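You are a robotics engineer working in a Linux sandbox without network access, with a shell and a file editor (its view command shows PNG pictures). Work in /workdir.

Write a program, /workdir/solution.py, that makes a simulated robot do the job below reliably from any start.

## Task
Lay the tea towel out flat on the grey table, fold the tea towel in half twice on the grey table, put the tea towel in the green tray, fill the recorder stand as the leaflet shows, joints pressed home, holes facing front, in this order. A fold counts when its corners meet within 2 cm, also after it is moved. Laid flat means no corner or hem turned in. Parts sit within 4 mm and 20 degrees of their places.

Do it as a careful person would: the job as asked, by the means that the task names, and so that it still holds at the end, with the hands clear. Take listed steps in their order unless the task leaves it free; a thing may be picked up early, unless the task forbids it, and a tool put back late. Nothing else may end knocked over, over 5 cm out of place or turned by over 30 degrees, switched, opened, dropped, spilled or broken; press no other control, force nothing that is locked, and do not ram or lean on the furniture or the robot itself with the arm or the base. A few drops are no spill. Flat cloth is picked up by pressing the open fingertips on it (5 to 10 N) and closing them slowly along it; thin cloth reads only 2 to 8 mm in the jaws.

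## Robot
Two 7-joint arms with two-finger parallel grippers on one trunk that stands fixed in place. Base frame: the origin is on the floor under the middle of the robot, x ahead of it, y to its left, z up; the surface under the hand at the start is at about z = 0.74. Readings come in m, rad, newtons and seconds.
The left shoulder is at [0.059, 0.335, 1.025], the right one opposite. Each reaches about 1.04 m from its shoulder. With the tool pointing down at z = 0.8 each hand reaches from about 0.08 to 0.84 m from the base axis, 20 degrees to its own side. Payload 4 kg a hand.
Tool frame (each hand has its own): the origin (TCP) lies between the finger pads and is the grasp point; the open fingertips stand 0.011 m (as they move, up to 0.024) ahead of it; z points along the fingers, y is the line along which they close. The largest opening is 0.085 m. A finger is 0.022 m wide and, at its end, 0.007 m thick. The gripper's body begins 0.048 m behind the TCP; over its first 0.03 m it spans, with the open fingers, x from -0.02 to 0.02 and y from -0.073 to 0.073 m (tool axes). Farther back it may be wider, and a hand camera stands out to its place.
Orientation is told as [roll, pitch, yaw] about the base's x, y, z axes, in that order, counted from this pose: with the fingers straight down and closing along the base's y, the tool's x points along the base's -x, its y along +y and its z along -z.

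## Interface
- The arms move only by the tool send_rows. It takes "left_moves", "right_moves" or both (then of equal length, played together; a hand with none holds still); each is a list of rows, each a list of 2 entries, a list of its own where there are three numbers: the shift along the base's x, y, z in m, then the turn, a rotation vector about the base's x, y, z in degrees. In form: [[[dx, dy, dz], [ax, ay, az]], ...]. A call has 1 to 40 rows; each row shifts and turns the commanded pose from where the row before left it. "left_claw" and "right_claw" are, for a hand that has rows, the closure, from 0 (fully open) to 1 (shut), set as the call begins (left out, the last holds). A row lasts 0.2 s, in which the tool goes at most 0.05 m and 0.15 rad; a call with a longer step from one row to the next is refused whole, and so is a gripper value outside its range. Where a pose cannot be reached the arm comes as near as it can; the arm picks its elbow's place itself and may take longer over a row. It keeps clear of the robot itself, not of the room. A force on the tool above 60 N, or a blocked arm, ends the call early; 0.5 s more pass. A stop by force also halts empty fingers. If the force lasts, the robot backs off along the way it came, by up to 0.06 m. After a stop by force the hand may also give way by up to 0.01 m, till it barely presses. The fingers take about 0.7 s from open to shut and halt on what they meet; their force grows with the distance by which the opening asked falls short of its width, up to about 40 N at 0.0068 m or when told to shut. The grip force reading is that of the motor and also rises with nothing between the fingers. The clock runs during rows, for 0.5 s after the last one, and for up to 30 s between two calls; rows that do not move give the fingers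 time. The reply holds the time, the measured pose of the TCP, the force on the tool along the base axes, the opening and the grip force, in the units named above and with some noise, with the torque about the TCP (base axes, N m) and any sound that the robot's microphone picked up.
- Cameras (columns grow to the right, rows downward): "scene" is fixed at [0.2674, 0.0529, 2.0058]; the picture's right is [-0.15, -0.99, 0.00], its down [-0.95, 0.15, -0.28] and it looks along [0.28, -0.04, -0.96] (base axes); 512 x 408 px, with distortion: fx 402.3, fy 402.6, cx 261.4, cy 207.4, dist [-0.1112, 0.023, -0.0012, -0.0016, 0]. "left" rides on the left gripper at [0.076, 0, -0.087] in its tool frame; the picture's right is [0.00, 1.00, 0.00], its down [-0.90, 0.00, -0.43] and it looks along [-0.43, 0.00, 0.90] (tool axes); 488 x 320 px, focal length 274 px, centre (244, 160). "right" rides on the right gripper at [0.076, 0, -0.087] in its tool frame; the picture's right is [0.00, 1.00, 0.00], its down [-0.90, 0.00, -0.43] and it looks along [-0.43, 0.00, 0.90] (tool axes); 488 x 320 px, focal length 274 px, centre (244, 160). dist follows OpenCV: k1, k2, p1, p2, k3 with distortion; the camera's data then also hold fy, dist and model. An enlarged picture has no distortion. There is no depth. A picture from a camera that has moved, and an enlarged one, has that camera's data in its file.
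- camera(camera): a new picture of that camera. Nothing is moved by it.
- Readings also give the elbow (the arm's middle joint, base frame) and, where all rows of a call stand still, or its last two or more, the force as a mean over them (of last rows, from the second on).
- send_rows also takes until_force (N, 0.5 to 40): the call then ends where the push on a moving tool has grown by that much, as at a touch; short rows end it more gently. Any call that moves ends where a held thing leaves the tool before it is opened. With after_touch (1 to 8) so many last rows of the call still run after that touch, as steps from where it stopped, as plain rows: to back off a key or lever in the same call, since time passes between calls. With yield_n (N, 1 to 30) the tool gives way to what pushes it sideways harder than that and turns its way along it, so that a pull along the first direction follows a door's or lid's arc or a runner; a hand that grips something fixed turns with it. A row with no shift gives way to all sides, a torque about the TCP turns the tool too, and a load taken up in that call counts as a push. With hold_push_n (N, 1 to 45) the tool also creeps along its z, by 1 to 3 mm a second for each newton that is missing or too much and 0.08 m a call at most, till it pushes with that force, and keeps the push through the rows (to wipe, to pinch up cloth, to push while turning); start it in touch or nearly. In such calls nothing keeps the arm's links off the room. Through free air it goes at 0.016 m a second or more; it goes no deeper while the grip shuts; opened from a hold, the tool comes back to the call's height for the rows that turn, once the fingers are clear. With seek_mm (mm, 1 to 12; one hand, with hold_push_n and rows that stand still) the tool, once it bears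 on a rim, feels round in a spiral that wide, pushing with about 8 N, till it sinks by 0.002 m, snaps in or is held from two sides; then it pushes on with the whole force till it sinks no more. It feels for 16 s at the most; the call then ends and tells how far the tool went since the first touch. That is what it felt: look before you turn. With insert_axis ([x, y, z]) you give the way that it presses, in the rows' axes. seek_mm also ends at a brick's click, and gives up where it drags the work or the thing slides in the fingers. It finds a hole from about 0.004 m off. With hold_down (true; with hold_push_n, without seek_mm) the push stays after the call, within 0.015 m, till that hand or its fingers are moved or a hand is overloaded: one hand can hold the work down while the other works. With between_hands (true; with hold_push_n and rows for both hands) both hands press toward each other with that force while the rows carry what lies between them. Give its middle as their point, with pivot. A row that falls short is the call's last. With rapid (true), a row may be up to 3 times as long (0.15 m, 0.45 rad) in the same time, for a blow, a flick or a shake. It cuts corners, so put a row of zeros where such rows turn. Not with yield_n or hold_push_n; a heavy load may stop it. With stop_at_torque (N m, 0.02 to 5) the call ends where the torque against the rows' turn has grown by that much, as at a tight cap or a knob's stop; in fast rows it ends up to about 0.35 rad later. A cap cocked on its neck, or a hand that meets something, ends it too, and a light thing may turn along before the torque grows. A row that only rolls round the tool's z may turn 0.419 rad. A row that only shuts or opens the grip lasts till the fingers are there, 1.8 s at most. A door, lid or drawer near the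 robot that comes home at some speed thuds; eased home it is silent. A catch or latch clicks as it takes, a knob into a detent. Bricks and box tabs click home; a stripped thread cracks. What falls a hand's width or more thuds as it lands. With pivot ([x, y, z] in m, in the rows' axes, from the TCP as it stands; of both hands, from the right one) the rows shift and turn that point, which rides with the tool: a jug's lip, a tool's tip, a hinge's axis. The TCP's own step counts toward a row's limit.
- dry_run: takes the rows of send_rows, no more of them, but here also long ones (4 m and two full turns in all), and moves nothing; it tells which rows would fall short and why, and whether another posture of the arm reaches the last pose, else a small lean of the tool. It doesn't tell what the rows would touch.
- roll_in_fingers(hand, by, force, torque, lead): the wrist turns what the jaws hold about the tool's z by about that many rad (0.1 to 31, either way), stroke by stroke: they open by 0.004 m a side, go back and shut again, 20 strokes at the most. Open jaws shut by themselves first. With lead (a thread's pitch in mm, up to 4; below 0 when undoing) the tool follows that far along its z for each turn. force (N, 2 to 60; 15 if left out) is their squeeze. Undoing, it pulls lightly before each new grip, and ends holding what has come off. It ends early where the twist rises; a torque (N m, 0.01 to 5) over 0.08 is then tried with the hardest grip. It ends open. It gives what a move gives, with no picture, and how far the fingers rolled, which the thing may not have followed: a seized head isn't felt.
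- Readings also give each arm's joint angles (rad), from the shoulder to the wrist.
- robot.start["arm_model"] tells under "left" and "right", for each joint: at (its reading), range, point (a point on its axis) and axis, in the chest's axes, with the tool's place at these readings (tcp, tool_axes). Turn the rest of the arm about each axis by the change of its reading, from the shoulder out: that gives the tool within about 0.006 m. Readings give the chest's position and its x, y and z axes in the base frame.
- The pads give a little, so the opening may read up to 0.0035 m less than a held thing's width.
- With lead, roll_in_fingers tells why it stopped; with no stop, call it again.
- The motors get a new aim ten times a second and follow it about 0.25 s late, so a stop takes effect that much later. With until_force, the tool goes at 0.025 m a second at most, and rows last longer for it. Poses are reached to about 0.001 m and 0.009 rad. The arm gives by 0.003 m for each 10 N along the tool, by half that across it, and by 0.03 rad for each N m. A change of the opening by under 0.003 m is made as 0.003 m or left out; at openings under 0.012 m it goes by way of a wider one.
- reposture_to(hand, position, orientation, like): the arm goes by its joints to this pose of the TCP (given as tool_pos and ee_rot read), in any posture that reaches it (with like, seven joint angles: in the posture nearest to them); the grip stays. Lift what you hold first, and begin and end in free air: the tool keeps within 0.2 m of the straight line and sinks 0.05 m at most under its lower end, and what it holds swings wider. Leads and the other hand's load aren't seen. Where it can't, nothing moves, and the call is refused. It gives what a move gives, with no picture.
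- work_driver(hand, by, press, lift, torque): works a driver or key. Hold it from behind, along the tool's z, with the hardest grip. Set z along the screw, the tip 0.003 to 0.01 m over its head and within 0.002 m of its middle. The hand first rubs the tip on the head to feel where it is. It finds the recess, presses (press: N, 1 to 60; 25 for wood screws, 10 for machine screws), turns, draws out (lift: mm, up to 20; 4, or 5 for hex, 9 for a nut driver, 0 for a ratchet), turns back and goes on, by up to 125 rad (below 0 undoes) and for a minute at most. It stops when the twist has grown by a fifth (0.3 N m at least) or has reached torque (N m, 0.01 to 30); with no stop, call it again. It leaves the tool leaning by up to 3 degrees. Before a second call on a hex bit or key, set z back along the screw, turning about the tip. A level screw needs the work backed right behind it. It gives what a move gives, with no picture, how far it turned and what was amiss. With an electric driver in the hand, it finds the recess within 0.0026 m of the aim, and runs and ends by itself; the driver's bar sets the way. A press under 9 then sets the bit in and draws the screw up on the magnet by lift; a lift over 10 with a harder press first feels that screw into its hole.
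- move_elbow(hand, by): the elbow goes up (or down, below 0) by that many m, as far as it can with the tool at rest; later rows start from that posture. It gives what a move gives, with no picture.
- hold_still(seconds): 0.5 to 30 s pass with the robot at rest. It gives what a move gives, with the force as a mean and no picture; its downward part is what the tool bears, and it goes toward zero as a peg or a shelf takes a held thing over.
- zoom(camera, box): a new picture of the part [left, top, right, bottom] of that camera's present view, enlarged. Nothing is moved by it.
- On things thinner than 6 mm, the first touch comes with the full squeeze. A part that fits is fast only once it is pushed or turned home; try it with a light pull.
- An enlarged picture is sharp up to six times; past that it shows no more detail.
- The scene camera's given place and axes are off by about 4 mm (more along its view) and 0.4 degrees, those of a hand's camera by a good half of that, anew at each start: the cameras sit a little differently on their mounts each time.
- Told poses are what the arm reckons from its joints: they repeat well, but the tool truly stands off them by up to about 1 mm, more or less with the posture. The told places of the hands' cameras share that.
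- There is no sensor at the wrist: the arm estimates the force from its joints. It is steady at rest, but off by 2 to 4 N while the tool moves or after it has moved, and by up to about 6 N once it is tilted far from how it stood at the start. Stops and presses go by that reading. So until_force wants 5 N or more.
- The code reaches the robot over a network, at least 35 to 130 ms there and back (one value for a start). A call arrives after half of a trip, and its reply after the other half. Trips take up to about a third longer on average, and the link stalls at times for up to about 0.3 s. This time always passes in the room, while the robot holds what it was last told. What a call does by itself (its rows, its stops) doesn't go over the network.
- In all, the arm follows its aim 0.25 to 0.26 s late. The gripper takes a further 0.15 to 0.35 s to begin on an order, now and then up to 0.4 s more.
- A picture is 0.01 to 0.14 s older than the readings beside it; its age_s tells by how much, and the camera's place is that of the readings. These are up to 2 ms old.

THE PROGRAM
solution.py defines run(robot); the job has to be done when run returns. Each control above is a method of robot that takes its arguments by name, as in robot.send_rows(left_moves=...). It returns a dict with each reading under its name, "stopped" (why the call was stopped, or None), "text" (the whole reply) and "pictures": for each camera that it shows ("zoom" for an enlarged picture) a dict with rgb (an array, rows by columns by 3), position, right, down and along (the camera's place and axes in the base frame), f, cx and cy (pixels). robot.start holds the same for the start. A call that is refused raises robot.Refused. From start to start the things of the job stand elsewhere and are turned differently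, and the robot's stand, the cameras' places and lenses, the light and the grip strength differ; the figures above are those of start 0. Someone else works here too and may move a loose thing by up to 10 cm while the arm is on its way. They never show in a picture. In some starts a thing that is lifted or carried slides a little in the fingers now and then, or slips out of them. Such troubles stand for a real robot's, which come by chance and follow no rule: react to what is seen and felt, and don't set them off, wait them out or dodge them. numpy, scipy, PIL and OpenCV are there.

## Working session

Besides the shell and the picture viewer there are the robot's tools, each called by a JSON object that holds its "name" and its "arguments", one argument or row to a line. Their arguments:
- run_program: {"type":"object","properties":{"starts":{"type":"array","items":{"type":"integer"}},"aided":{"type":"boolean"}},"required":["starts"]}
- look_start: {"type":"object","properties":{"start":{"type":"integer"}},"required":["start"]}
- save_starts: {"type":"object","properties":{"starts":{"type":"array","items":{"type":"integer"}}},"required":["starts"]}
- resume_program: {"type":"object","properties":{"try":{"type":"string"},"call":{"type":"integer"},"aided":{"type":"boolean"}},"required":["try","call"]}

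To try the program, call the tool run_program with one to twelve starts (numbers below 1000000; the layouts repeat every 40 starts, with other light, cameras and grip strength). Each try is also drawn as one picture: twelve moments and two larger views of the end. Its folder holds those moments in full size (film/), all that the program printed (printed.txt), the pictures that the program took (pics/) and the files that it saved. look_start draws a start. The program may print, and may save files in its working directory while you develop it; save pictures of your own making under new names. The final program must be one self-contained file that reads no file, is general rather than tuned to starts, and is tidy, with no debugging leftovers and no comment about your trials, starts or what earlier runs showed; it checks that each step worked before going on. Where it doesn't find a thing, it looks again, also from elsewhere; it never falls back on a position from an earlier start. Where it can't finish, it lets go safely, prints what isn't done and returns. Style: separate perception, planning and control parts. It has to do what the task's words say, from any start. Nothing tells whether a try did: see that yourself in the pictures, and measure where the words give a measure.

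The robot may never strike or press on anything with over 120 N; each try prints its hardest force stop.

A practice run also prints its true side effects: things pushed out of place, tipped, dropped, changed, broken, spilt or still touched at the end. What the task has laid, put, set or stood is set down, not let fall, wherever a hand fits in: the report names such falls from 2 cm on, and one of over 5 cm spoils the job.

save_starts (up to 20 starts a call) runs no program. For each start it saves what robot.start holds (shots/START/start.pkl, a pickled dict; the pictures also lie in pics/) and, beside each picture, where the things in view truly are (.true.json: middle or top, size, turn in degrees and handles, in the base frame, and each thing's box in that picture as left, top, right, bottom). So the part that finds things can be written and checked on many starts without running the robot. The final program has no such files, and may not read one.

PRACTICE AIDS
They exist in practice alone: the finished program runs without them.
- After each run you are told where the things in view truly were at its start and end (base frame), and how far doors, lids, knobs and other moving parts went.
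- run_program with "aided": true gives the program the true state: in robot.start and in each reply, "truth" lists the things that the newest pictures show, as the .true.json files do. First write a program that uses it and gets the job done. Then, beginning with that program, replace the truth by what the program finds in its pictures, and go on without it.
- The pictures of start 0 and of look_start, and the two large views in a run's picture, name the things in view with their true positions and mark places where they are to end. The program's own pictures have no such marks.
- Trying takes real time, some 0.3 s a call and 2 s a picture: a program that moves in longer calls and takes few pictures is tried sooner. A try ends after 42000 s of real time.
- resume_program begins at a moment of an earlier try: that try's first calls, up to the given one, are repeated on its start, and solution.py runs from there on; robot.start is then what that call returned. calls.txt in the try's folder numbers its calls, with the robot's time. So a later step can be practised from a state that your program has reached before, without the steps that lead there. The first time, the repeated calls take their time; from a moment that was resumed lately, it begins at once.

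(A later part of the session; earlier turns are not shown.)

```bash
cd /workdir && cat src/60_cloth.py
```

```text
FINGERTIP = 0.022
TOUCH_Z = TABLE_Z + 0.029
PINCH_OPENING = 0.052
CORNER_INSET = 0.045
CREASE_INSET = 0.022
DRAG_OPENING = 0.066
TIP_INSET = 0.018
HEM_MARGIN = 0.028
OFF_EDGE = 0.022
ELBOW_ROOM = 0.25
TOUCHING = TOUCH_Z - TABLE_Z - FINGERTIP


@dataclass(eq=False)
class Bite:
    """How a crease is pinched up: the jaws' opening and press, the ridge's height and thickness, where it is let go."""
    opening: float
    force: float
    ridge: float
    thinnest: float
    thickest: float
    release_height: float


NARROW_BITE = 0.044
FIRST_FOLD = Bite(NARROW_BITE, 16, 0.014, 0.001, 0.0045, 0.03)
SECOND_FOLD = Bite(0.068, 14, 0.028, 0.003, 0.008, 0.04)


def towel_lane(scene):
    """The frame, on the table's front edge, of a strip beside the stand and the leaflet that takes the open towel."""
    table = scene.table
    things = ((scene.stand, STAND_SIZE), (scene.leaflet, LEAFLET_SIZE + 0.02), (scene.board, BOARD_SIZE + 0.08))
    free_from = max(table.local(frame.corners(size))[:, 1].max() for frame, size in things)
    for margin in (0.07, 0.055, 0.04):
        lane = Frame(table.world([-TABLE_SIZE[0] / 2, free_from + margin + TOWEL_SIZE[1] / 2]), table.angle)
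        if length(lane.world(TOWEL_SIZE * [1, -0.42]) - SHOULDER['right'][:2]) < 0.77:
            break
    return lane


def tray_berth(table):
    """Where the tray waits, at the table's front left, while the towel needs the room."""
    return Frame(table.world((TABLE_SIZE - TRAY_SIZE - [0.05, 0.03]) * [-0.5, 0.5]), table.angle)


def tray_slide(frames):
    """Poses of the left hand on the tray's left rim, all with one lean, for the tray in each of the frames."""
    for lean in sorted(range(-30, 45, 2), key=abs):
        poses = [Pose(at_height(frame.world([0, TRAY_SIZE[1] / 2 - 0.0015]), TRAY_RIM_Z + 0.007), frame.angle + 180,
                      lean * heading(frame.angle)) for frame in frames]
        if all(in_reach('left', pose) and in_reach('left', pose.backed(0.05)) for pose in poses):
            return poses
    raise Trouble('the tray is out of reach')


def arm_balls(hand, pose, opening):
    """Balls that fill the forearm and the hand, save the fingertips."""
    wrist, balls = pose.backed(WRIST_TO_TCP).p, hand_balls(opening)
    forearm = [[*(wrist - far * forearm_to(wrist - SHOULDER[hand])), 0.046] for far in np.arange(0, FOREARM, 0.04)]
    return np.concatenate([placed(balls[balls[:, 2] < -0.01], pose), forearm])


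def room_for(hand, pose, opening, obstacles):
    """The clearance of the arm in the pose and on the way down to it."""
    balls = arm_balls(hand, pose, opening)
    return clearance(np.concatenate([balls, balls - 0.07 * np.r_[pose.axes[:, 2], 0]]), obstacles)


def room_between(leg, opening):
    left, right = (arm_balls(hand, leg[hand], opening) for hand in HANDS)
    return float((np.linalg.norm(left[:, None, :3] - right[:, :3], axis=2) - left[:, 3:] - right[:, 3]).min())


def beside(left, right):
    """The left hand's pose, moved aside as far as the right arm needs to come and go."""
    return left.shifted([0, max(0, ELBOW_ROOM - (left.p[1] - right.p[1]))])


def pinch_pose(hand, place, jaw_line, near_yaw, obstacles=()):
    """A pose with both fingertips on the table, either side of the place along the line; None if there is none."""
    yaw = near_yaw + wrap(jaw_line + 90 - near_yaw, 90)
    for lean in sorted(range(-44, 45, 2), key=abs):
        pose = Pose(at_height(place, TOUCH_Z), yaw, lean * heading(yaw))
        if in_reach(hand, pose) and room_for(hand, pose, PINCH_OPENING, obstacles) > 0.008:
            return pose
    return None


def tip_pose(hand, point, yaw, obstacles=(), ways=(0,)):
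    """A pose with the shut fingertips at the point, leaned no more than need be; None if there is none."""
    outward = bearing(np.asarray(point) - SHOULDER[hand])
    for lean, way in itertools.product(sorted(range(-50, 71, 2), key=abs), ways):
        pose = Pose(point, yaw, lean * heading(outward + way)).backed(FINGERTIP)
        if in_reach(hand, pose) and (not obstacles or room_for(hand, pose, 0, obstacles) > 0.015):
            return pose
    return None


def hem_line(lane):
    """How far along the lane a hem may lie for the hands to stand nearly upright on its corners."""
    return next((x for x in np.arange(0.38, 0.28, -0.01) if length(lane.world([x, -0.12]) - SHOULDER['right'][:2]) < 0.73), 0.28)


@dataclass(eq=False)
class Grip:
    """A pinch near a tip: the pose, the way into the cloth, and that way and the yaw in the lane once the towel is laid."""
    pose: Pose
    inward: float
    laid_inward: float
    laid_yaw: float


def corner_grip(hand, corner, inward, laid_inward, laid_yaw, obstacles):
    yaw = laid_yaw + wrap(inward - laid_inward)
    pose = pinch_pose(hand, corner.tip + CORNER_INSET * heading(corner.inward), inward, yaw, obstacles)
    return pose and Grip(pose, inward, laid_inward, laid_yaw)


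@dataclass(eq=False)
class Hem:
    """Two tips of the towel, by the hand that takes each; `facing` is 1 for a far hem and -1 for a near one."""
    corners: dict
    facing: int

    @property
    def frame(self):
        """The middle between the tips, facing away from the robot."""
        left, right = (self.corners[hand].tip for hand in HANDS)
        return Frame((left + right) / 2, wrap(bearing(left - right) - 90))

    def diagonal(self, hand):
        """The way into the cloth from a corner of the straight hem, in its frame."""
        return -SIDE[hand] * (90 + 45 * self.facing)

    def grips(self, obstacles):
        """Pinches along the tips' diagonals or, failing that, square to the hem; None if there is no room for either."""
        square = 90 + 90 * self.facing
        for ways in ({hand: (corner.inward, self.diagonal(hand), 180 - 45 * self.facing * SIDE[hand])
                      for hand, corner in self.corners.items()},
                     {hand: (self.frame.angle + square, square, 180 + 90 * SIDE[hand]) for hand in HANDS}):
            grips = {hand: corner_grip(hand, self.corners[hand], *ways[hand], obstacles) for hand in HANDS}
            if None not in grips.values() and room_between({hand: grips[hand].pose for hand in HANDS}, PINCH_OPENING) > 0.02:
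                return grips
        return None

    def straightening(self, goal, obstacles):
        """Legs for two fingertips that press on the tips and draw the hem straight at the goal; None if there are none."""
        start, ways = self.frame, {}
        for hand, corner in self.corners.items():
            inset, inward = TIP_INSET + min(corner.height, 0.02) / 2, self.diagonal(hand)
            turn = np.clip(wrap(start.angle + inward - corner.inward), -50, 50)
            ways[hand] = np.linspace((*start.local(corner.tip + inset * heading(corner.inward)), 180 - turn),
                                     (*([0, SIDE[hand] * TOWEL_SIZE[1] / 2] + inset * heading(inward)), 180), 5)
        legs = []
        for i, (*place, angle) in enumerate(np.linspace((*start.origin, start.angle), (*goal.origin, goal.angle), 5)):
            legs.append({hand: tip_pose(hand, at_height(Frame(np.array(place), angle).world(way[i, :2]), TABLE_Z + TOUCHING),
                                        angle + way[i, 2], obstacles, (0, -30, 30)) for hand, way in ways.items()})
        return None if any(None in leg.values() or room_between(leg, 0) < 0.03 for leg in legs) else legs


def best_hem(towel, lane, facing):
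    """The likeliest short hem on the table, if it can be one that faces as given (0 for either); None if there is none."""
    hems = []
    for merit, first, last in towel.hems():
        hem = Hem({'left': last, 'right': first}, 1)
        if abs(wrap(hem.frame.angle - lane.angle - 15)) > 90:
            hem = Hem({'left': first, 'right': last}, -1)
        if lane.local([first.tip, last.tip])[:, 0].max() > 0.008:
            hems.append((merit + facing * hem.facing - (abs(wrap(hem.frame.angle - lane.angle - 25)) > 80), hem))
    return max(hems, key=lambda item: item[0])[1] if hems else None


def any_corner(towel, obstacles):
    """A grip on the most corner-like tip that a hand can pinch, by that hand."""
    corners = sorted(towel.corners().values(), key=lambda corner: -corner.sharp)
    for corner, hand, laid_yaw in itertools.product(corners, HANDS, (90, 270)):
        grip = corner_grip(hand, corner, corner.inward, 180, laid_yaw, obstacles)
        if grip:
            return {hand: grip}
    raise Trouble('no corner of the towel can be reached')


def squaring(sheet, obstacles):
    """Legs for two fingertips that stretch the shorter diagonal, farther than it springs back; None if there are none."""
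    left, right = sheet.corners[[1, 3] if sheet.skew > 0 else [0, 2]]
    along, legs = unit(left - right), []
    for inset in (0.045, 0.045 - 0.35 * (abs(sheet.skew) + 0.011)):
        legs.append({hand: tip_pose(hand, at_height(corner - SIDE[hand] * inset * along, TABLE_Z + TOUCHING), 180, obstacles,
                                    (0, -30, 30)) for hand, corner in zip(HANDS, (left, right))})
    return None if any(None in leg.values() for leg in legs) else legs


def dragging(start, goal, turn, obstacles):
    """Legs for one open hand that presses on cloth, slides it to the goal and turns it; None if there are none."""
    options = []
    for hand, yaw in itertools.product(HANDS, range(60, 301, 30)):
        way = np.linspace((*start, yaw - turn / 2), (*goal, yaw + turn / 2), 5)
        poses = [pinch_pose(hand, row[:2], row[2] + 90, row[2], obstacles) for row in way]
        if None not in poses:
            effort = max(length(pose.lean) for pose in poses) + abs(yaw - 180) / 30 + 5 * (hand == 'right')
            options.append((effort, [{hand: pose} for pose in poses]))
    return min(options, key=lambda option: option[0])[1] if options else None


def holding(frame, height, grips, obstacles):
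    """Poses on a frame's y axis, tipped about it no more than need be; `grips` holds each hand's y, yaw and lean along y."""
    for pitch in sorted(range(-36, 37, 3), key=abs) if height > TOUCHING else [0]:
        leg = {}
        for hand, (y, yaw, lean) in grips.items():
            pose = Pose(at_height(frame.world([0, y]), TABLE_Z + FINGERTIP + height), frame.angle + yaw, lean * frame.axes[1])
            leg[hand] = Pose.of(pose.p, turned(at_height(frame.axes[1], 0.0), pitch) @ pose.axes, pose.yaw)
        if all(in_reach(*item) for item in leg.items()) and (len(leg) == 1 or room_between(leg, DRAG_OPENING) > 0.02) \
                and all(room_for(*item, DRAG_OPENING, obstacles) > 0.012 for item in leg.items()):
            return leg
    return None


def folding(crease, size, bite, lane, obstacles):
    """Legs that take up the ends of a crease, let the halves hang, and draw them onto the lane over the table's edge."""
    hang, inward = size[0] / 2 - bite.ridge, -0.07 * crease.axes[0] * (crease.origin[0] > 0.5)
    across = np.linspace((*(crease.origin + inward), crease.angle), (*lane.world([-OFF_EDGE, 0]), lane.angle), 5)
    end = max(hang + 0.04, 0.17, 0.49 - lane.origin[0])
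    way = [(-OFF_EDGE, 0.014), (end - 0.01, 0.012), (end, bite.release_height)]
    stations = [(crease, TOUCHING), (crease, 0.05), *((Frame(row[:2], row[2]), hang + 0.025) for row in across),
                *((Frame(lane.world([x, 0]), lane.angle), height) for x, height in way)]
    return two_handed(stations, size[1] - 2 * CREASE_INSET, obstacles)


def turning(middle, lane, obstacles):
    """Legs that slide the halved towel round to where both hands can take it for the second fold; None if there are none."""
    for x, angle in ((0.2, -55), (0.18, -70), (0.17, -90), (0.24, -55)):
        goal = Frame(lane.world([x, 0]), lane.angle + angle)
        way = np.linspace((*middle.origin, middle.angle), (*goal.origin, goal.angle), 7)
        legs = two_handed([(Frame(row[:2], row[2]), TOUCHING) for row in way], 0.21, obstacles)
        if legs and all(folding(Frame(lane.world([x + off, 0]), goal.angle + 90), HALF_SIZE[::-1], SECOND_FOLD, lane, obstacles)
                        for off in (-0.012, 0.012)):
            return legs
    return None


def two_handed(stations, width, obstacles):
    """Legs for hands that hold cloth `width` apart on the y axis of a moving frame without twisting it; None if there are none."""
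    for right_lean, left_lean, left_yaw, right_yaw in itertools.product((0, 8, 16), (0, -8, 8), (270, 90), (270, 90)):
        legs = []
        for frame, height in stations:
            y = width / 2 - 0.002 * (height > TOUCHING)
            legs.append(holding(frame, height, {'left': (y, left_yaw, left_lean), 'right': (-y, right_yaw, right_lean)}, obstacles))
            if legs[-1] is None:
                break
        else:
            return legs
    return None


def laying(grips, width, facing, lane):
    """Legs that lift tips, `width` apart, until the towel hangs free, and lay it along the lane the way that the hem faces."""
    def pose(hand, x, height):
        place, yaw = lane.world([x, SIDE[hand] * width / 2]), lane.angle + grips[hand].laid_yaw
        return tip_pose(hand, at_height(place, TABLE_Z + height), yaw) if height else pinch_pose(hand, place, yaw + 90, yaw)

    if facing > 0:
        x = hem_line(lane) - 0.05
        way = [(x - 0.06, 0.22), (x - 0.12, 0.4), (-OFF_EDGE, 0.4), *np.linspace((-OFF_EDGE, 0.27), (x - 0.08, 0.05), 4), (x, 0)]
    else:
        way = [(0.16, 0.22), (0.3, 0.4), (0.52, 0.38), *np.linspace((0.45, 0.31), (0.18, 0.05), 4), (0.11, 0)]
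    legs = [{hand: pose(hand, *station) for hand in grips} for station in way]
    if any(None in leg.values() for leg in legs):
        raise Trouble('the towel cannot be carried there')
    return legs
```

```bash
cd /workdir && cat src/00_head.py src/30_towel.py src/70_arms.py src/75_survey.py
```

```text
"""Folds the tea towel into the tray, then fills the recorder stand.

The file has three parts: perception (pictures to poses), planning (poses to
hand poses, no robot calls) and control (the moves, each with its check).
Lengths are in metres, angles in degrees, places in the base frame.
"""
import contextlib
import itertools
from dataclasses import dataclass, field, replace

import cv2
import numpy as np
from scipy import ndimage, optimize
from scipy.spatial.transform import Rotation
import os, sys, pickle, time  # DBG
LOG = open('log.txt', 'a') if os.path.basename(os.path.dirname(os.getcwd())) == 'runs' else sys.stdout  # DBG
def log(*a): print(*[np.round(x, 4).tolist() if isinstance(x, (np.ndarray, float)) else x for x in a], file=LOG, flush=True)  # DBG
KEEP = []  # DBG

HANDS = ('left', 'right')
SIDE = {'left': 1, 'right': -1}
OTHER = {'left': 'right', 'right': 'left'}
UP = np.array([0.0, 0.0, 1.0])
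TABLE_Z = 0.74
TABLE_SIZE = np.array([0.64, 1.2])
TRAY_SIZE = np.array([0.28, 0.225])
TRAY_RIM_Z = TABLE_Z + 0.03


class Trouble(Exception):
    """A step did not work."""


def heading(degrees):
    return np.array([np.cos(np.radians(degrees)), np.sin(np.radians(degrees))])


def bearing(vector):
    return float(np.degrees(np.arctan2(vector[1], vector[0])))


def wrap(degrees, half=180.0):
    return (degrees + half) % (2 * half) - half


def length(vector):
    return float(np.linalg.norm(vector))


def unit(vector):
    vector = np.asarray(vector, float)
    return vector / (np.linalg.norm(vector, axis=-1, keepdims=True) + 1e-12)


def at_height(points, z):
    points = np.asarray(points, float)[..., :2]
    return np.concatenate([points, np.broadcast_to(z, points.shape[:-1])[..., None]], -1)


def turned(axis, degrees):
    return Rotation.from_rotvec(np.asarray(axis, float) * degrees, degrees=True).as_matrix()


def outside(*gaps):
    """Signed distance from a shape that is bounded in several directions at right angles."""
    gaps = np.array(gaps)
    return np.linalg.norm(np.maximum(gaps, 0), axis=0) + np.minimum(gaps.max(0), 0)


@dataclass(eq=False)
class Frame:
    """A place and a direction on the table."""
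    origin: np.ndarray
    angle: float

    @property
    def axes(self):
        return np.array([heading(self.angle), heading(self.angle + 90)])

    def world(self, local):
        return self.origin + np.asarray(local, float) @ self.axes

    def local(self, points):
        return (np.asarray(points, float)[..., :2] - self.origin) @ self.axes.T

    def corners(self, size):
        return self.world(np.array([[1, 1], [-1, 1], [-1, -1], [1, -1]]) * np.asarray(size) / 2)



TOWEL_SIZE = np.array([0.39, 0.292])
HALF_SIZE = TOWEL_SIZE * [0.5, 1]
QUARTER_SIZE = TOWEL_SIZE[::-1] / 2
STRIPES = 7
STRIPE_FROM_HEM = 0.03
STRIPE_WIDTH = 0.009
CLOTH_Z = TABLE_Z + 0.002


@dataclass(eq=False)
class Corner:
    """A tip of the towel's outline; `sharp` and `free` tell how like a flat corner it is, close to it and farther in."""
    tip: np.ndarray
    inward: float
    sharp: float
    free: float
    height: float


@dataclass(eq=False)
class Sheet:
    """Four straight sides fitted to the towel's outline; `fault` is how far the outline strays from them."""
    corners: np.ndarray
    fault: float

    @property
    def middles(self):
        """The middles of the far, left, near and right side."""
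        return (self.corners + np.roll(self.corners, 1, 0)) / 2

    @property
    def frame(self):
        """The middle, with its y axis through the middles of the left and right side."""
        _, left, _, right = self.middles
        return Frame((left + right) / 2, bearing(left - right) - 90)

    @property
    def size(self):
        far, left, near, right = self.middles
        return np.array([length(far - near), length(left - right)])

    @property
    def sides(self):
        return np.linalg.norm(self.corners - np.roll(self.corners, 1, 0), axis=1)

    @property
    def skew(self):
        """How much longer the diagonal from the far left corner is than the other one."""
        return length(self.corners[0] - self.corners[2]) - length(self.corners[1] - self.corners[3])

    def measures(self, size, less, more):
        """Whether it is a clean oblong whose sides fall short of a size, or exceed it, by no more than given."""
        over = np.sort(self.sides) - np.sort(np.tile(size, 2))
        return -less < over.min() and over.max() < more and self.fault < 0.8 * less


class Towel:
    """The towel as a picture from above shows it; a second picture gives the heights of its tips."""

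    def __init__(self, pictures, frame, aside=None, z=CLOTH_Z, step=0.001):
        self.above, self.aside = pictures[0], aside
        self.grid = Grid(frame, (0.7, 0.7), step)
        self.yellow = mosaic(pictures, self.grid, 'yellow', z)
        cloth = cv2.morphologyEx((self.yellow > 0.5).astype(np.uint8), cv2.MORPH_OPEN, self.grid.disc(0.003))
        joined = cv2.morphologyEx(cloth, cv2.MORPH_CLOSE, self.grid.disc(0.024))
        labels, count = ndimage.label(joined)
        sizes = ndimage.sum(joined, labels, range(count + 1))
        self.mask = ndimage.binary_fill_holes((labels == np.argmax(sizes)) & (joined > 0))
        self.area = self.mask.sum() * step ** 2
        if self.area > 0.005:
            self.yellow *= cv2.dilate(self.mask.astype(np.uint8), self.grid.disc(0.007))
            line = max(cv2.findContours(self.mask.astype(np.uint8), cv2.RETR_EXTERNAL, cv2.CHAIN_APPROX_NONE)[0], key=len)
            self.outline = self.grid.world(line[:, 0, ::-1])
            self.centre = self.grid.world(ndimage.center_of_mass(self.mask))

    def sheet(self):
        frame = self.grid.frame
        frame = Frame(self.centre, frame.angle + wrap(cv2.minAreaRect(self.outline.astype(np.float32))[2] - frame.angle, 45))
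        points, lines = frame.local(self.outline), []
        scaled = points / np.abs(points).max(0)
        for angle in range(0, 360, 90):
            out, along = heading(angle), heading(angle + 90)
            side = points[scaled @ out > 1.1 * np.abs(scaled @ along)]
            slope, offset = np.polyfit(side @ along, side @ out, 1) if len(side) > 5 else (0, 0)
            lines.append([*(out - slope * along), -offset])
        crossings = np.cross(lines, np.roll(lines, -1, 0))
        corners = frame.world(crossings[:, :2] / crossings[:, 2:])
        rim = np.concatenate([np.linspace(a, b, 200) for a, b in zip(corners, np.roll(corners, 1, 0))])
        apart = np.linalg.norm(rim[:, None] - self.outline, axis=2)
        return Sheet(corners, float(max(apart.min(0).max(), apart.min(1).max())))

    def is_flat(self):
        return self.area > 0.96 * TOWEL_SIZE.prod() and self.sheet().measures(TOWEL_SIZE, 0.012, 0.012)

    def corner_match(self, frame, turn, reach):
        """How like a flat corner with its first stripe the cloth looks, up to `reach` from the tip; 1 at best.

        The frame points inward from the tip; `turn` is 1 where a short hem ends, going anticlockwise, and -1 where it begins.
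        """
        steps = np.arange(-0.011, reach, 0.002)
        along, across = np.meshgrid(steps, steps, indexing='ij')
        inside = (along > 0) & (across > 0)
        off_stripe = np.abs(across - STRIPE_FROM_HEM) - STRIPE_WIDTH / 2
        yellow = self.grid.read(self.yellow, Frame(frame.origin, frame.angle - 45 * turn).world(np.stack([along, turn * across], -1)))
        near_tip = along + across < 0.024
        faults = [1 - yellow[inside & (off_stripe > 0.001)].mean(), 1 - yellow[inside & near_tip].mean(),
                  yellow[inside & (off_stripe < -0.001)].mean(), yellow[across < 0].mean(), yellow[along < 0].mean()]
        return 1 - float(np.dot(faults, [1, 0.5, 0.5, 1, 1]))

    def raised(self, place):
        """The point on the line of sight through a place at which both pictures show the same cloth."""
        if self.aside is None:
            return at_height(place, CLOTH_Z)
        patch = at_height(Grid(Frame(place, 0), (0.024, 0.024), 0.001).points, CLOTH_Z)
        first, pixels = self.above.sample(self.above.like('yellow'), patch)[0], self.above.pixels(patch)

        def misfit(z):
            second, seen = self.aside.sample(self.aside.like('yellow'), self.above.on_plane(pixels, z))
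            return np.abs(first - second).mean() if seen.all() else 1.0

        return self.above.on_plane(self.above.pixels(at_height(place, CLOTH_Z)), min(np.arange(0, 0.05, 0.002) + TABLE_Z, key=misfit))

    def corner(self, tip, inward, turn):
        frame, sharp = max((polished(Frame(tip, inward + more), lambda f: self.corner_match(f, turn, 0.04), 0.003, 6)
                            for more in (-12, 12)), key=lambda result: result[1])
        if length(frame.origin - tip) > 0.012:
            frame = Frame(tip, inward)
            sharp = self.corner_match(frame, turn, 0.04)
        point = self.raised(frame.world([0.005, 0]))
        return Corner(point[:2] - 0.005 * heading(frame.angle), frame.angle, sharp, self.corner_match(frame, turn, 0.062),
                      point[2] - TABLE_Z)

    def tips(self):
        """The outline's pointed places, as their number in it and their inward direction."""
        line, span = self.outline, int(0.014 / self.grid.step)
        back, ahead = unit(np.roll(line, span, 0) - line), unit(np.roll(line, -span, 0) - line)
        bend = np.degrees(np.arctan2(ahead[:, 0] * back[:, 1] - ahead[:, 1] * back[:, 0], -(back * ahead).sum(1)))
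        bend = ndimage.gaussian_filter1d(bend, 2, mode='wrap')
        peaks = np.flatnonzero((bend == ndimage.maximum_filter1d(bend, 2 * span, mode='wrap')) & (bend > 30))
        return [(i, bearing(ahead[i] - back[i]) + 90) for i in peaks]

    def stripe_ends(self):
        """1 at each place of the outline where a stripe runs out, and below 0 where one runs along it."""
        along = unit(np.roll(self.outline, -6, 0) - np.roll(self.outline, 6, 0))
        white = self.grid.read(self.yellow, self.outline + 0.004 * along[:, ::-1] * [-1, 1]) < 0.5
        marks = np.zeros(len(white))
        for run, in ndimage.find_objects(ndimage.label(white)[0]):
            size = (run.stop - run.start) * self.grid.step
            marks[(run.start + run.stop) // 2] = float(size > 0.003) if size < 0.022 else -size / 0.04
        return marks

    def corners(self):
        """Each tip taken as either end of a short hem, by its number in the outline and that end."""
        return {(i, turn): self.corner(self.outline[i], inward, turn) for i, inward in self.tips() for turn in (-1, 1)}

    def hems(self):
        """Pairs of tips, anticlockwise, each with a merit for how like the ends of a short hem they are."""
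        corners, marks, pairs = self.corners(), self.stripe_ends(), []
        for i, j in itertools.permutations({i for i, _ in corners}, 2):
            first, last = corners[i, -1], corners[j, 1]
            between = np.arange(i, i + (j - i) % len(marks)) % len(marks)
            way, chord = cv2.arcLength(self.outline[between][::5].astype(np.float32), False), length(first.tip - last.tip)
            if 0.15 < chord < 0.32:
                merit = first.sharp + last.sharp - 0.2 * abs(marks[between].sum() - STRIPES) - 10 * max(0, way - 0.31)
                pairs.append((merit, first, last))
        return pairs


# ============================================================================
# Control
# ============================================================================

STILL = [[0, 0, 0], [0, 0, 0]]


class Arms:
    """Moves the hands through poses and takes their pictures."""

    def __init__(self, robot):
        self.robot, self.now = robot, robot.start
        self.mount = {hand: np.zeros(6) for hand in HANDS}
        self.grey = {hand: None for hand in HANDS}
        self.samples = {hand: [] for hand in HANDS}
        self.chains = {hand: Chain(robot.start['arm_model'][hand], robot.start['chest position']) for hand in HANDS}
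        self.walls = room_blocks(Frame(np.array([1.0, 0.12]), 0))
        self.heard = ''
        self.calls = 0  # DBG

    def pose(self, hand):
        axes = Rotation.from_euler('xyz', self.now[hand + '_ee_rot']).as_matrix() @ DOWN_AXES
        pose = Pose.of(self.now[hand + '_tool_pos'], axes)
        roll = np.degrees(self.now[hand + '_joint angles'][6])
        return Pose.of(pose.p, axes, middle_yaw(hand, pose) - SIDE[hand] * roll)

    def gap(self, hand):
        return self.now[hand + '_finger_gap']

    def force(self, hand):
        return np.array(self.now[hand + '_ft_force'])

    def rows(self, legs, step):
        """Rows that take the hands together through legs, each a dict of poses by hand."""
        at = {hand: self.pose(hand) for hand in legs[0]}
        rows = {hand: [] for hand in at}
        for leg in legs:
            count = int(max(max(length(leg[h].p - at[h].p) / step, at[h].turn_to(leg[h]) / 8) for h in at)) + 1
            for hand in at:
                way = [at[hand].toward(leg[hand], t) for t in np.linspace(0, 1, count + 1)]
                rows[hand] += [[(b.p - a.p).tolist(), Rotation.from_matrix(b.axes @ a.axes.T).as_rotvec(degrees=True).tolist()]
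                               for a, b in zip(way, way[1:])]
            at = leg
        return rows

    def send(self, rows, opening=None, **options):
        for first in range(0, len(next(iter(rows.values()))), 40):
            moves = {hand + '_moves': own[first:first + 40] for hand, own in rows.items()}
            claws = {hand + '_claw': float(np.clip(1 - opening / WIDEST, 0, 1)) for hand in rows if opening is not None}
            self.now = self.robot.send_rows(**moves, **claws, **options)
            self.heard += str(self.now.get('heard') or '')
            self.calls += 1; self.truth = {**getattr(self, 'truth', {}), **{t['name']: t for t in self.now.get('truth') or []}}  # DBG
            log(f"   #{self.calls} t{self.now['time_s']:.0f}", *[f"{h[0]}{self.pose(h)} F{self.now[h + '_ft_force']} g{self.gap(h)} e{np.round(self.now[h + '_elbow'], 2).tolist()}" for h in rows], *options.values(), self.now.get('heard', ''), (self.now['stopped'] or '').split(':')[-1][:50], *[l for l in self.now['text'].splitlines() if 'leant' in l or 'first touch' in l])  # DBG
            if getattr(self, 'watch', 0): log('      C', *[(np.array(t['own_corners']) * 1000 - [0, 0, 740]).round().astype(int).tolist() + [t['top_z']] for t in self.now.get('truth') or [] if t['name'] == 'tea towel'])  # DBG
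            if self.now['stopped']:
                break
        return self.now['stopped']

    def move(self, *legs, step=0.045, rest=0, **options):
        """Moves through the legs; returns why the move was stopped, if it was."""
        return self.send({hand: rows + [STILL] * rest for hand, rows in self.rows(legs, step).items()}, **options)

    def arrived(self, leg, within=0.006):
        return all(length(self.pose(hand).p - pose.p) < within and self.pose(hand).turn_to(pose) < 600 * within
                   for hand, pose in leg.items())

    def go(self, *legs, step=0.045, **options):
        """A move through free air that has to arrive; an elbow that swings aside is raised on the way."""
        rows, raised = self.rows(legs, step), False
        while any(rows.values()):
            safe = {hand: self.chains[hand].safe_rows(self.now[hand + '_joint angles'], own, self.walls)
                    for hand, own in rows.items()}
            hand = min(safe, key=safe.get)
            count = max(safe[hand], raised)
            if count and self.send({hand: own[:count] for hand, own in rows.items()}, **options):
                raise Trouble(self.now['stopped'])
            rows = {hand: own[count:] for hand, own in rows.items()}
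            if rows[hand]:
                self.raise_elbow(hand)
                raised = True
        if not self.arrived(legs[-1]):
            if not self.arrived(legs[-1], 0.03) or self.move(legs[-1], step=step) or not self.arrived(legs[-1]):
                log('SHORT', legs[-1], [l for l in self.now['text'].splitlines() if 'short' in l])  # DBG
                raise Trouble('a hand did not get where it was sent')

    def raise_elbow(self, hand):
        pose = dict(position=self.now[hand + '_tool_pos'], orientation=self.now[hand + '_ee_rot'])
        with contextlib.suppress(self.robot.Refused):
            for angles in self.chains[hand].untwisting(self.now[hand + '_joint angles']):
                self.calls += 1; t0 = self.now['time_s']; q0 = self.now[hand + '_joint angles']  # DBG
                self.now = self.robot.reposture_to(hand=hand, like=angles.tolist(), **pose)
                log('   elbow', hand, q0[2], angles[2], np.abs(angles - self.now[hand + '_joint angles']).max(), 'dev', length(self.chains[hand].joints((angles + q0) / 2)[0][7] - self.chains[hand].joints(angles)[0][7]), self.now['time_s'] - t0)  # DBG

    def stay(self, hands, rows=1, **options):
        return self.send({hand: [STILL] * rows for hand in hands}, **options)

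    def tune(self, hand, pictures):
        """Learns from these pictures and earlier ones how a camera sits and how it shows grey."""
        self.samples[hand] = self.samples[hand][:5] + pictures
        self.mount[hand] = mount_error(self.samples[hand])
        self.grey[hand] = table_grey(self.samples[hand][:5])

    def tuned(self, hand, data):
        return Picture(data, self.mount[hand], self.grey[hand])

    def picture(self, hand):
        reply = self.robot.camera(camera=hand)
        self.keep(hand, reply)  # DBG
        return self.tuned(hand, reply['pictures'][hand])

    def close_up(self, hand, target, size):
        """An enlarged picture that shows at least `size` about the target."""
        seen = (self.pose(hand).local(target) - CAMERA_IN_TOOL) @ turned([0, -1, 0], CAMERA_TILT)
        half = PICTURE_SIZE / 2 * np.clip(FOCAL * size / seen[2] / PICTURE_SIZE[1], 1 / 6, 1)
        middle = np.clip(PICTURE_SIZE / 2 + FOCAL * np.array([seen[1], -seen[0]]) / seen[2], half, PICTURE_SIZE - half)
        reply = self.robot.zoom(camera=hand, box=[round(value) for value in (*(middle - half), *(middle + half))])
        self.keep(hand, reply)  # DBG
        return self.tuned(hand, reply['pictures']['zoom'])

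    def keep(self, hand, reply):  # DBG
        self.calls += 1; self.truth = {**getattr(self, 'truth', {}), **{t['name']: t for t in reply.get('truth') or []}}  # DBG
        KEEP.append(dict(next(iter(reply['pictures'].values())), hand=hand, call=self.calls, truth=self.truth, mount=self.mount.get(hand), grey=self.grey.get(hand), poses={h: (self.pose(h).p, self.pose(h).yaw, self.pose(h).lean, self.gap(h)) for h in HANDS}))  # DBG


SURVEY_VIEWS = [((0.6, 0.33), 80, 20, 0.48), ((0.6, 0.1), 280, 25, 0.5), ((0.68, 0.28), 180, 0, 0.5),
                ((0.45, 0.28), 180, 0, 0.5)]
SECOND_VIEWS = [((0.62, 0.4), 180, 0, 0.58), ((0.7, 0.16), 180, -8, 0.56), ((0.42, 0.2), 180, 0, 0.58)]
REST = {hand: Pose([0.45, 0.4 * SIDE[hand], 1.13], 180 + 90 * SIDE[hand]) for hand in HANDS}


def look_round(arms, views):
    """Pictures by both hands; each view is given for the left hand, and the right one mirrors it."""
    pictures = {hand: [] for hand in HANDS}
    for (x, y), yaw, tilt, distance in views:
        arms.go({hand: eye([x, y * SIDE[hand], TABLE_Z], 180 + (yaw - 180) * SIDE[hand], tilt, distance) for hand in HANDS})
        for hand in HANDS:
            pictures[hand].append(arms.picture(hand))
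    return pictures


def survey(arms):
    """Tunes the hand cameras and finds the table and the large things on it."""
    for hand in HANDS:
        arms.raise_elbow(hand)
    arms.go({hand: arms.pose(hand).at_z(1.1) for hand in HANDS}, opening=WIDEST)
    pictures = []
    for hand, own in look_round(arms, SURVEY_VIEWS).items():
        arms.tune(hand, own + [Picture(arms.robot.start['pictures'][hand])])
        pictures += [arms.tuned(hand, picture.data) for picture in own]
    for again in (True, False):
        table = find_table(pictures)
        things = [table and find(pictures, table) for find in (find_tray, find_leaflet, find_stand, find_board)]
        log('survey', table, things)  # DBG
        if None not in things:
            arms.walls = room_blocks(table)
            return Scene(table, *things), pictures
        if again:
            pictures = sum(look_round(arms, SECOND_VIEWS).values(), [])
    raise Trouble('the table, tray, leaflet, stand or board was not found')


class Worker:
    """What the two jobs share: getting a hand about the table and looking at things."""

    def __init__(self, arms, scene):
        self.arms, self.scene = arms, scene

    def obstacles(self, hand, but=None):
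        return self.scene.obstacles(but) + [OtherHand(self.arms.pose(OTHER[hand]))]

    def travel(self, hand, goal, balls=None, but=None, **options):
        balls = hand_balls(WIDEST) if balls is None else balls
        way = route(hand, self.arms.pose(hand), goal, balls, self.obstacles(hand, but))
        if way is None:
            raise Trouble('there is no clear way for the hand')
        self.arms.go(*({hand: pose} for pose in way), **options)

    def look(self, hand, target, yaw, tilt, distance, size=None, screens=()):
        """A picture of the target by an empty hand, enlarged to a thing's size if that is given."""
        pose = viewpoint(hand, target, yaw, tilt, distance, self.obstacles(hand), screens)
        if pose is None:
            return None
        self.travel(hand, pose, opening=WIDEST)
        return self.arms.picture(hand) if size is None else self.arms.close_up(hand, target, size)
```

```bash
cd /workdir && cat src/50_reach.py src/55_scene.py; cat dev/x4.py dev/xr.py dev/b.sh dev/build.py
```

```text
# ============================================================================
# Planning
# ============================================================================

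SHOULDER = {'left': np.array([0.06, 0.335, 1.025]), 'right': np.array([0.06, -0.335, 1.025])}
UPPER_ARM, FOREARM, WRIST_TO_TCP = 0.421, 0.314, 0.31
WIDEST = 0.0853
CAMERA_IN_TOOL = np.array([0.076, 0.0, -0.087])
CAMERA_TILT = 25.5
DOWN_AXES = np.diag([-1.0, 1.0, -1.0])


def lean_matrix(lean):
    return turned([lean[1], -lean[0], 0], 1)


class Pose:
    """A tool pose: turned by `yaw` about the vertical, then tipped so that the fingers point toward `lean`.

    The length of `lean` is the angle from straight down. At yaw 180 the camera is on the far side.
    """

    def __init__(self, p, yaw=180.0, lean=(0, 0)):
        self.p, self.yaw, self.lean = np.array(p, float), float(yaw), np.array(lean, float)
        self.axes = lean_matrix(self.lean) @ turned(UP, self.yaw) @ DOWN_AXES

    @staticmethod
    def of(p, axes, near_yaw=180.0):
        lean = unit(axes[:2, 2]) * np.degrees(np.arccos(np.clip(-axes[2, 2], -1, 1)))
        upright = lean_matrix(lean).T @ axes @ DOWN_AXES
        return Pose(p, near_yaw + wrap(bearing(upright[:, 0]) - near_yaw), lean)

    def shifted(self, by):
        return Pose(self.p + (at_height(by, 0.0) if len(by) == 2 else by), self.yaw, self.lean)

    def at_z(self, z):
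        return Pose(at_height(self.p, z), self.yaw, self.lean)

    def backed(self, by):
        return self.shifted(-by * self.axes[:, 2])

    def toward(self, other, t):
        return Pose(self.p + t * (other.p - self.p), self.yaw + t * (other.yaw - self.yaw),
                    self.lean + t * (other.lean - self.lean))

    def turn_to(self, other):
        return abs(other.yaw - self.yaw) + length(other.lean - self.lean)

    def world(self, points):
        return self.p + np.asarray(points) @ self.axes.T

    def local(self, points):
        return (np.asarray(points) - self.p) @ self.axes

    def __repr__(s): return f'<{np.round(s.p, 4).tolist()} y{s.yaw:.0f} l{length(s.lean):.0f}@{bearing(s.lean):.0f}>'  # DBG


def middle_yaw(hand, pose):
    """The yaw at which the last wrist joint is in the middle of its range."""
    return 180 + bearing(pose.backed(WRIST_TO_TCP).p - SHOULDER[hand])


def forearm_to(wrist):
    """The direction of the forearm, elbow up, for a wrist that far from its shoulder."""
    span, along = length(wrist), unit(wrist)
    foot = (UPPER_ARM ** 2 - FOREARM ** 2 + span ** 2) / (2 * span)
    return unit((span - foot) * along - np.sqrt(UPPER_ARM ** 2 - foot ** 2) * unit(UP - along[2] * along))


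def in_reach(hand, pose, twist=158):
    """Whether the arm gets to the pose elbow up, with room in its joints.

    The wrist has to stay bent downward: where it straightens, the elbow swings out sideways.
    """
    wrist = pose.p - WRIST_TO_TCP * pose.axes[:, 2] - SHOULDER[hand]
    near_trunk = wrist[0] < 0.08 + 0.1 * max(0, -SIDE[hand] * wrist[1])
    if near_trunk or not 0.31 < length(wrist) < 0.71 or abs(pose.yaw - 180 - bearing(wrist)) > twist:
        return False
    forearm, outward = forearm_to(wrist), at_height(unit(wrist[:2]), 0.0)
    under = forearm[2] * outward - (forearm @ outward) * UP
    return forearm @ pose.axes[:, 2] > np.cos(np.radians(108)) and under @ pose.axes[:, 2] > 0.2


def eased(hand, pose, way=None, most=50):
    """The pose, leaned no more than the arm needs: along `way`, else along the line from the shoulder."""
    way = unit((pose.p - SHOULDER[hand])[:2]) if way is None else way
    options = (Pose(pose.p, pose.yaw, pose.lean + way * lean) for lean in sorted(range(-most, most + 1, 2), key=abs))
    return next((option for option in options if in_reach(hand, option, twist=np.inf)), None)


def unwound(hand, pose):
    """The same pose with its yaw inside the last joint's range."""
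    middle = middle_yaw(hand, pose)
    return Pose(pose.p, middle + wrap(pose.yaw - middle), pose.lean)


def eye(target, yaw, tilt, distance):
    """The pose whose camera looks at the target along `yaw`, `tilt` away from straight down."""
    pose = Pose(np.zeros(3), yaw, heading(yaw) * (tilt - CAMERA_TILT))
    sight = lean_matrix(heading(yaw) * tilt) @ -UP
    return pose.shifted(np.asarray(target) - sight * distance - pose.world(CAMERA_IN_TOOL))


def finger_reach(opening):
    """How far the fingertips stand ahead of the TCP."""
    return np.sqrt(0.0571 ** 2 - (opening / 2 - 0.0051) ** 2) - 0.032


def hand_balls(opening):
    """Balls (x, y, z, radius in the tool frame) that fill the fingers, the gripper, the camera and the wrist."""
    inner, tip = opening / 2, finger_reach(opening)
    links = [((inner + 0.0035, tip - 0.0035), (inner + 0.008, tip - 0.04), 0.011, 0.004),
             ((inner + 0.008, tip - 0.04), (inner + 0.0255, tip - 0.051), 0.0135, 0.007),
             ((inner + 0.0255, tip - 0.051), (0.062, -0.08), 0.0135, 0.007),
             ((inner + 0.008, tip - 0.046), (0.0132, -0.077), 0.0195, 0.007)]
    balls = [(x, side * y, z, radius) for start, end, half_width, radius in links for y, z in np.linspace(start, end, 5)
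             for x in np.linspace(radius - half_width, half_width - radius, 3) for side in (1, -1)]
    balls += [(0, y, -0.1, 0.034) for y in (-0.012, 0.012)] + [(0, 0, z, 0.046) for z in np.arange(-0.33, -0.12, 0.025)]
    balls += [(x, y, -0.102, 0.02) for x in (-0.038, 0.055, 0.08) for y in (-0.012, 0.012)]
    return np.array(balls)


def placed(balls, pose):
    return np.column_stack([pose.world(balls[:, :3]), balls[:, 3]])


@dataclass(eq=False)
class Block:
    """An upright box to keep clear of."""
    frame: Frame
    size: np.ndarray
    top: float

    def distance(self, points):
        return outside(*(np.abs(self.frame.local(points)) - np.asarray(self.size) / 2).T, points[:, 2] - self.top)


class Tent(Block):
    """A folded card that stands on its two long edges."""

    def distance(self, points):
        x, y = np.abs(self.frame.local(points)).T
        slope = unit([self.top - TABLE_Z, self.size[0] / 2])
        return outside(x * slope[0] + (points[:, 2] - self.top) * slope[1] - 0.01, y - self.size[1] / 2 - 0.01,
                       points[:, 2] - self.top)


class OtherHand:
    """The hand that stays where it is, with the margin that the robot keeps from it."""

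    def __init__(self, pose):
        self.balls = placed(np.array([(0, 0, z, 0.085) for z in np.arange(-0.33, 0, 0.05)] + [(0.06, 0, -0.1, 0.07)]), pose)

    def distance(self, points):
        return (np.linalg.norm(points[:, None] - self.balls[:, :3], axis=2) - self.balls[:, 3]).min(1)


def clearance(balls, obstacles):
    return min((float((thing.distance(balls[:, :3]) - balls[:, 3]).min()) for thing in obstacles), default=1.0)


def room_blocks(table):
    """The walls behind and to the right of the table, and the robot's own stand."""
    return [Block(Frame(table.world([TABLE_SIZE[0] / 2 + 0.5, 0]), table.angle), (1, 4), 3),
            Block(Frame(table.world([0, -TABLE_SIZE[1] / 2 - 0.5]), table.angle), (4, 1), 3),
            Block(Frame(np.zeros(2), 0), (0.4, 0.94), 0.75)]


class Chain:
    """An arm's joints, for foreseeing where its elbow goes."""

    def __init__(self, model, chest):
        self.zero, self.axes = np.array(model['at']), np.array(model['axis'], float)
        self.points = np.vstack([model['point'], model['tcp']]) + chest

    def joints(self, angles):
        points, axes = self.points.copy(), self.axes.copy()
        for i, angle in enumerate(np.degrees(angles - self.zero)):
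            turn = turned(axes[i], angle)
            points[i + 1:] = points[i] + (points[i + 1:] - points[i]) @ turn.T
            axes[i + 1:] = axes[i + 1:] @ turn.T
        return points, axes

    def jacobian(self, angles):
        points, axes = self.joints(angles)
        return np.vstack([np.cross(axes, points[7] - points[:7]).T, axes.T])

    def safe_rows(self, angles, rows, walls):
        """How many of the rows can run before the elbow has swung too far aside or toward a wall."""
        angles = np.array(angles, float)
        for count, (shift, turn) in enumerate(rows):
            for _ in range(2):
                angles += np.linalg.pinv(self.jacobian(angles), 0.01) @ np.r_[shift, np.radians(turn)] / 2
            shoulder, elbow, wrist = self.joints(angles)[0][[1, 3, 5]]
            aside = unit(np.cross(UP, wrist - shoulder))
            swing = (elbow - shoulder) @ aside
            room, best = (clearance(np.array([[*place, 0]]), walls) for place in (elbow, elbow - swing * aside))
            if abs(swing) > 0.15 or abs(angles[2]) > 0.8 or room < min(0.11, best - 0.025):
                return count
        return len(rows)

    def untwisting(self, angles):
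        """Postures, all with the same tool pose, that take the twist out of the upper arm and so raise the elbow."""
        angles, count, postures = np.array(angles, float), int(abs(angles[2]) / 0.45) + 1, []
        step = -angles[2] / count / 10
        for _ in range(count):
            for _ in range(10):
                jacobian = self.jacobian(angles)
                angles += np.insert(np.linalg.pinv(np.delete(jacobian, 2, 1), 0.01) @ (-step * jacobian[:, 2]), 2, step)
            postures.append(angles.copy())
        return postures


def way_clearance(poses, balls, obstacles):
    """The least clearance along straight legs between poses."""
    steps = [a.toward(b, t) for a, b in zip(poses, poses[1:])
             for t in np.linspace(0, 1, int(length(b.p - a.p) / 0.012 + a.turn_to(b) / 8) + 2)]
    return clearance(np.concatenate([placed(balls, pose) for pose in steps]), obstacles)


def route(hand, start, goal, balls, obstacles):
    """Poses that lead up, across and down to the goal, no higher than need be; None if there is no way."""
    def climb(pose, z):
        return [eased(hand, pose.at_z(level)) for level in np.linspace(pose.p[2], z, int((z - pose.p[2]) / 0.09) + 2)[1:]]

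    walls = obstacles[:2]
    beside_wall = min(clearance(placed(balls, pose), walls) for pose in (start, goal))
    for bulge in (0, 0.1):
        for z in np.arange(max(start.p[2], goal.p[2]), 1.35, 0.025):
            up, down = climb(start, z), climb(goal, z)
            if None in up + down:
                break
            ends = [pose.shifted([0, bulge]) for pose in (up[-1], down[-1])]
            across = [eased(hand, ends[0].toward(ends[1], t)) for t in (np.linspace(0, 1, 5) if bulge else (0.25, 0.5, 0.75))]
            level = [up[-1], *across, down[-1]]
            if None not in across and way_clearance(level, balls, obstacles[2:]) > 0.022 \
                    and way_clearance(level, balls, walls) > min(0.022, beside_wall - 0.003):
                return [*up, *across, *down[::-1], goal]
    return None


def viewpoint(hand, target, yaw, tilt, distance, obstacles, screens=()):
    """A clear, reachable camera pose near the one asked for, with no screen before the target; None if there is none."""
    changes = sorted(itertools.product(range(-40, 41, 10), range(-30, 21, 5), range(0, 21, 4)),
                     key=lambda c: abs(c[0]) + 2 * abs(c[1]) + 2 * c[2])
    balls = hand_balls(WIDEST)
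    for more_yaw, more_tilt, farther in changes:
        pose = unwound(hand, eye(target, yaw + more_yaw, tilt + more_tilt, distance + farther / 100))
        sight = np.column_stack([np.linspace(target, pose.world(CAMERA_IN_TOOL), 30)[2:], np.full(28, 0.012)])
        if in_reach(hand, pose) and clearance(placed(balls, pose), obstacles) > 0.03 and clearance(sight, screens) > 0:
            return pose
    return None


SEAT_Z = {'rod': STAND_TOP_Z, 'foot': STAND_TOP_Z, 'middle': STAND_TOP_Z + 0.046, 'head': STAND_TOP_Z + 0.202}
LEAFLET_ORDER = [('rod', 'orange')] + [(kind, colour) for kind in ('foot', 'middle', 'head') for colour in COLOURS]


@dataclass(eq=False)
class Scene:
    """What is known of the things on the table."""
    table: Frame
    tray: Frame
    leaflet: Frame
    stand: Frame
    board: Frame
    loose: dict = field(default_factory=dict)
    fitted: list = field(default_factory=list)
    heap: Block = None

    def seat(self, kind, colour):
        """The part as it sits in the stand."""
        return Part(kind, colour, at_height(self.stand.world([SEAT_X[colour], 0]), SEAT_Z[kind]),
                    front=None if kind == 'rod' else at_height(-heading(self.stand.angle), 0.0))

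    def support(self, place):
        """The height of the table, or of the board or stand that lies on it there."""
        for frame, size, top in ((self.board, BOARD_SIZE, BOARD_TOP_Z), (self.stand, STAND_SIZE, STAND_TOP_Z)):
            if box_distance(*frame.local(place), size) < 0.008:
                return top
        return TABLE_Z

    def parts(self, but=None):
        known = {**self.loose, **{key: self.seat(*key) for key in self.fitted}}
        return [part for key, part in known.items() if key != but]

    def search(self, pictures, key, grid):
        """Looks for a loose part in the pictures, away from the things that could be taken for it."""
        places = grid.points.reshape(-1, 2)
        allowed = (box_distance(*self.leaflet.local(places).T, LEAFLET_SIZE) > -0.02) \
            & (box_distance(*self.table.local(places).T, TABLE_SIZE) < 0)
        for other in self.parts(key) + stand_discs(self.stand):
            if other.colour == key[1]:
                allowed &= other.distance(at_height(places, other.middle[2])) > 0.008
        return find_part(pictures, *key, grid, allowed.reshape(grid.shape), self.support)

    def obstacles(self, but=None):
        """All that a hand has to keep clear of, save the table top and the thing named."""
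        things = room_blocks(self.table) + self.parts(but) + [
            Tent(self.leaflet, LEAFLET_SIZE, TABLE_Z + LEAFLET_HEIGHT), Block(self.stand, STAND_SIZE, STAND_TOP_Z),
            Block(self.board, BOARD_SIZE, BOARD_TOP_Z if self.loose or self.fitted else BOARD_TOP_Z + 0.21)]
        things += [Part('peg', 'black', at_height(self.stand.world([x, 0]), STAND_TOP_Z + 0.006)) for x in SEAT_X.values()]
        things += [Part('peg', 'wood', at_height(self.board.world([x, y]), BOARD_TOP_Z))
                   for x in np.arange(-2, 3) * 0.064 for y in (-0.034, 0.034)]
        things += [Block(self.tray, TRAY_SIZE, TRAY_RIM_Z)] if but != 'tray' else []
        return things + ([self.heap] if self.heap and but != 'towel' else [])

def by_point(point,yaw,lean,local):
    p=Pose(point,yaw,lean); return p.shifted(-p.axes@local)
def test(robot):
    arms,job=resumed(robot); L=job.lane; arms.watch=1
    near,far=np.array([.2764,.3213]),np.array([.5547,.3072]); a=bearing(far-near); F=Frame(L.world([0,L.local(near)[1]]),a)
    lean=38*heading(a-90); w=.06
    def low(x,u,z,w): return {'left':by_point(at_height(F.world([x,u]),TABLE_Z+z),a+180,lean,np.array([0,-w/2,finger_reach(w)]))}
    log(low(0,0,0,w)['left'].axes)
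    pic=lambda h='left',s=.12: arms.close_up(h,arms.pose(h).backed(-.015).p,s)
    arms.go(low(.1,.06,.2,w),low(-.016,.015,.04,w),opening=w)
    arms.move(low(-.016,.015,-.026,w),step=.012); pic()
    arms.move(low(-.016,-.009,-.026,w),step=.008); pic()
    arms.move(low(-.021,-.009,.004,w),step=.008); pic()
    for w in (.045,.03,.015,0): arms.move(low(-.021,-.009,.004,w),opening=w,step=.004)
    pic()
    # flip
    r0=arms.pose('right'); hold=np.array([0,0,finger_reach(0)-.012]); l0=arms.pose('left')
    P0={h:np.r_[F.local(arms.pose(h).world(hold)),arms.pose(h).world(hold)[2]-TABLE_Z] for h in HANDS}
    X=F.local(far)[0]; P1={'left':np.array([X-.008,-.003,.026]),'right':np.array([X-.022,-.195+.014,.024])}
    legs=[]
    for t in np.linspace(0,1,9)[1:]:
        k=(1-np.cos(np.pi*t))/2; leg={}
        for h in HANDS:
            q=P0[h]+k*(P1[h]-P0[h])+np.sin(np.pi*t)*np.array([0,-SIDE[h]*.006,.085])
            leg[h]=by_point(at_height(F.world(q[:2]),TABLE_Z+q[2]),a+180+(175*t if h=='left' else -110*t),lean if h=='left' else 15*t*heading(a+90),hold)
        legs.append(leg)
    for i in range(0,8,2):
        arms.move(*legs[i:i+2],step=.015); log(np.degrees(arms.now['left_joint angles']).round(),np.degrees(arms.now['right_joint angles']).round()); job.spy()
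    pic('left',.2); pic('right',.2); log('CALLS',arms.calls)
    l=legs[-1]['left']; r=legs[-1]['right']; l=l.shifted(-.008*l.axes[:,1])
    arms.move({'left':l,'right':r},opening=.018,rest=2)
    arms.move({'left':l.shifted(.03*F.axes[1]),'right':r.shifted(.03*UP)},step=.008)
    job.lift_off(HANDS); job.place=F.world([.2,-.1]); job.see(.33,.48)


def resumed(robot,run=None):
    import glob
    run=sorted(glob.glob('/workdir/runs/*_'+os.path.basename(os.getcwd()).split('_')[1]+'/state.pkl'))[-1]
    arms=Arms(robot); arms.mount,arms.grey,fr=pickle.load(open(run,'rb'))
    scene=Scene(*[Frame(*f) for f in fr]); arms.walls=room_blocks(scene.table); job=TowelJob(arms,scene); job.home=scene.tray; scene.tray=tray_berth(scene.table)
    return arms,job
def run(robot):
    try: test(robot)
    except Exception:
        import traceback; log(traceback.format_exc())
    finally: pickle.dump(KEEP,open('views.pkl','wb'))
#!/bin/bash
cd /workdir; cat dev/xr.py dev/$1.py > /tmp/x.py; python dev/build.py dev /tmp/x.py; python -m py_compile solution.py
import glob,sys
t=''.join(open(f).read() for f in sorted(glob.glob('/workdir/src/*.py')))
open('/workdir/dev/sol.py','w').write(t)
if 'final' in sys.argv: t=''.join(l for l in t.splitlines(True) if not l.rstrip().endswith('# DBG'))
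if 'final' in sys.argv or 'dev' in sys.argv:
    if 'dev' in sys.argv and len(sys.argv)>2: t+=open(sys.argv[2]).read()
    open('/workdir/solution.py','w').write(t.rstrip()+'\n')
```

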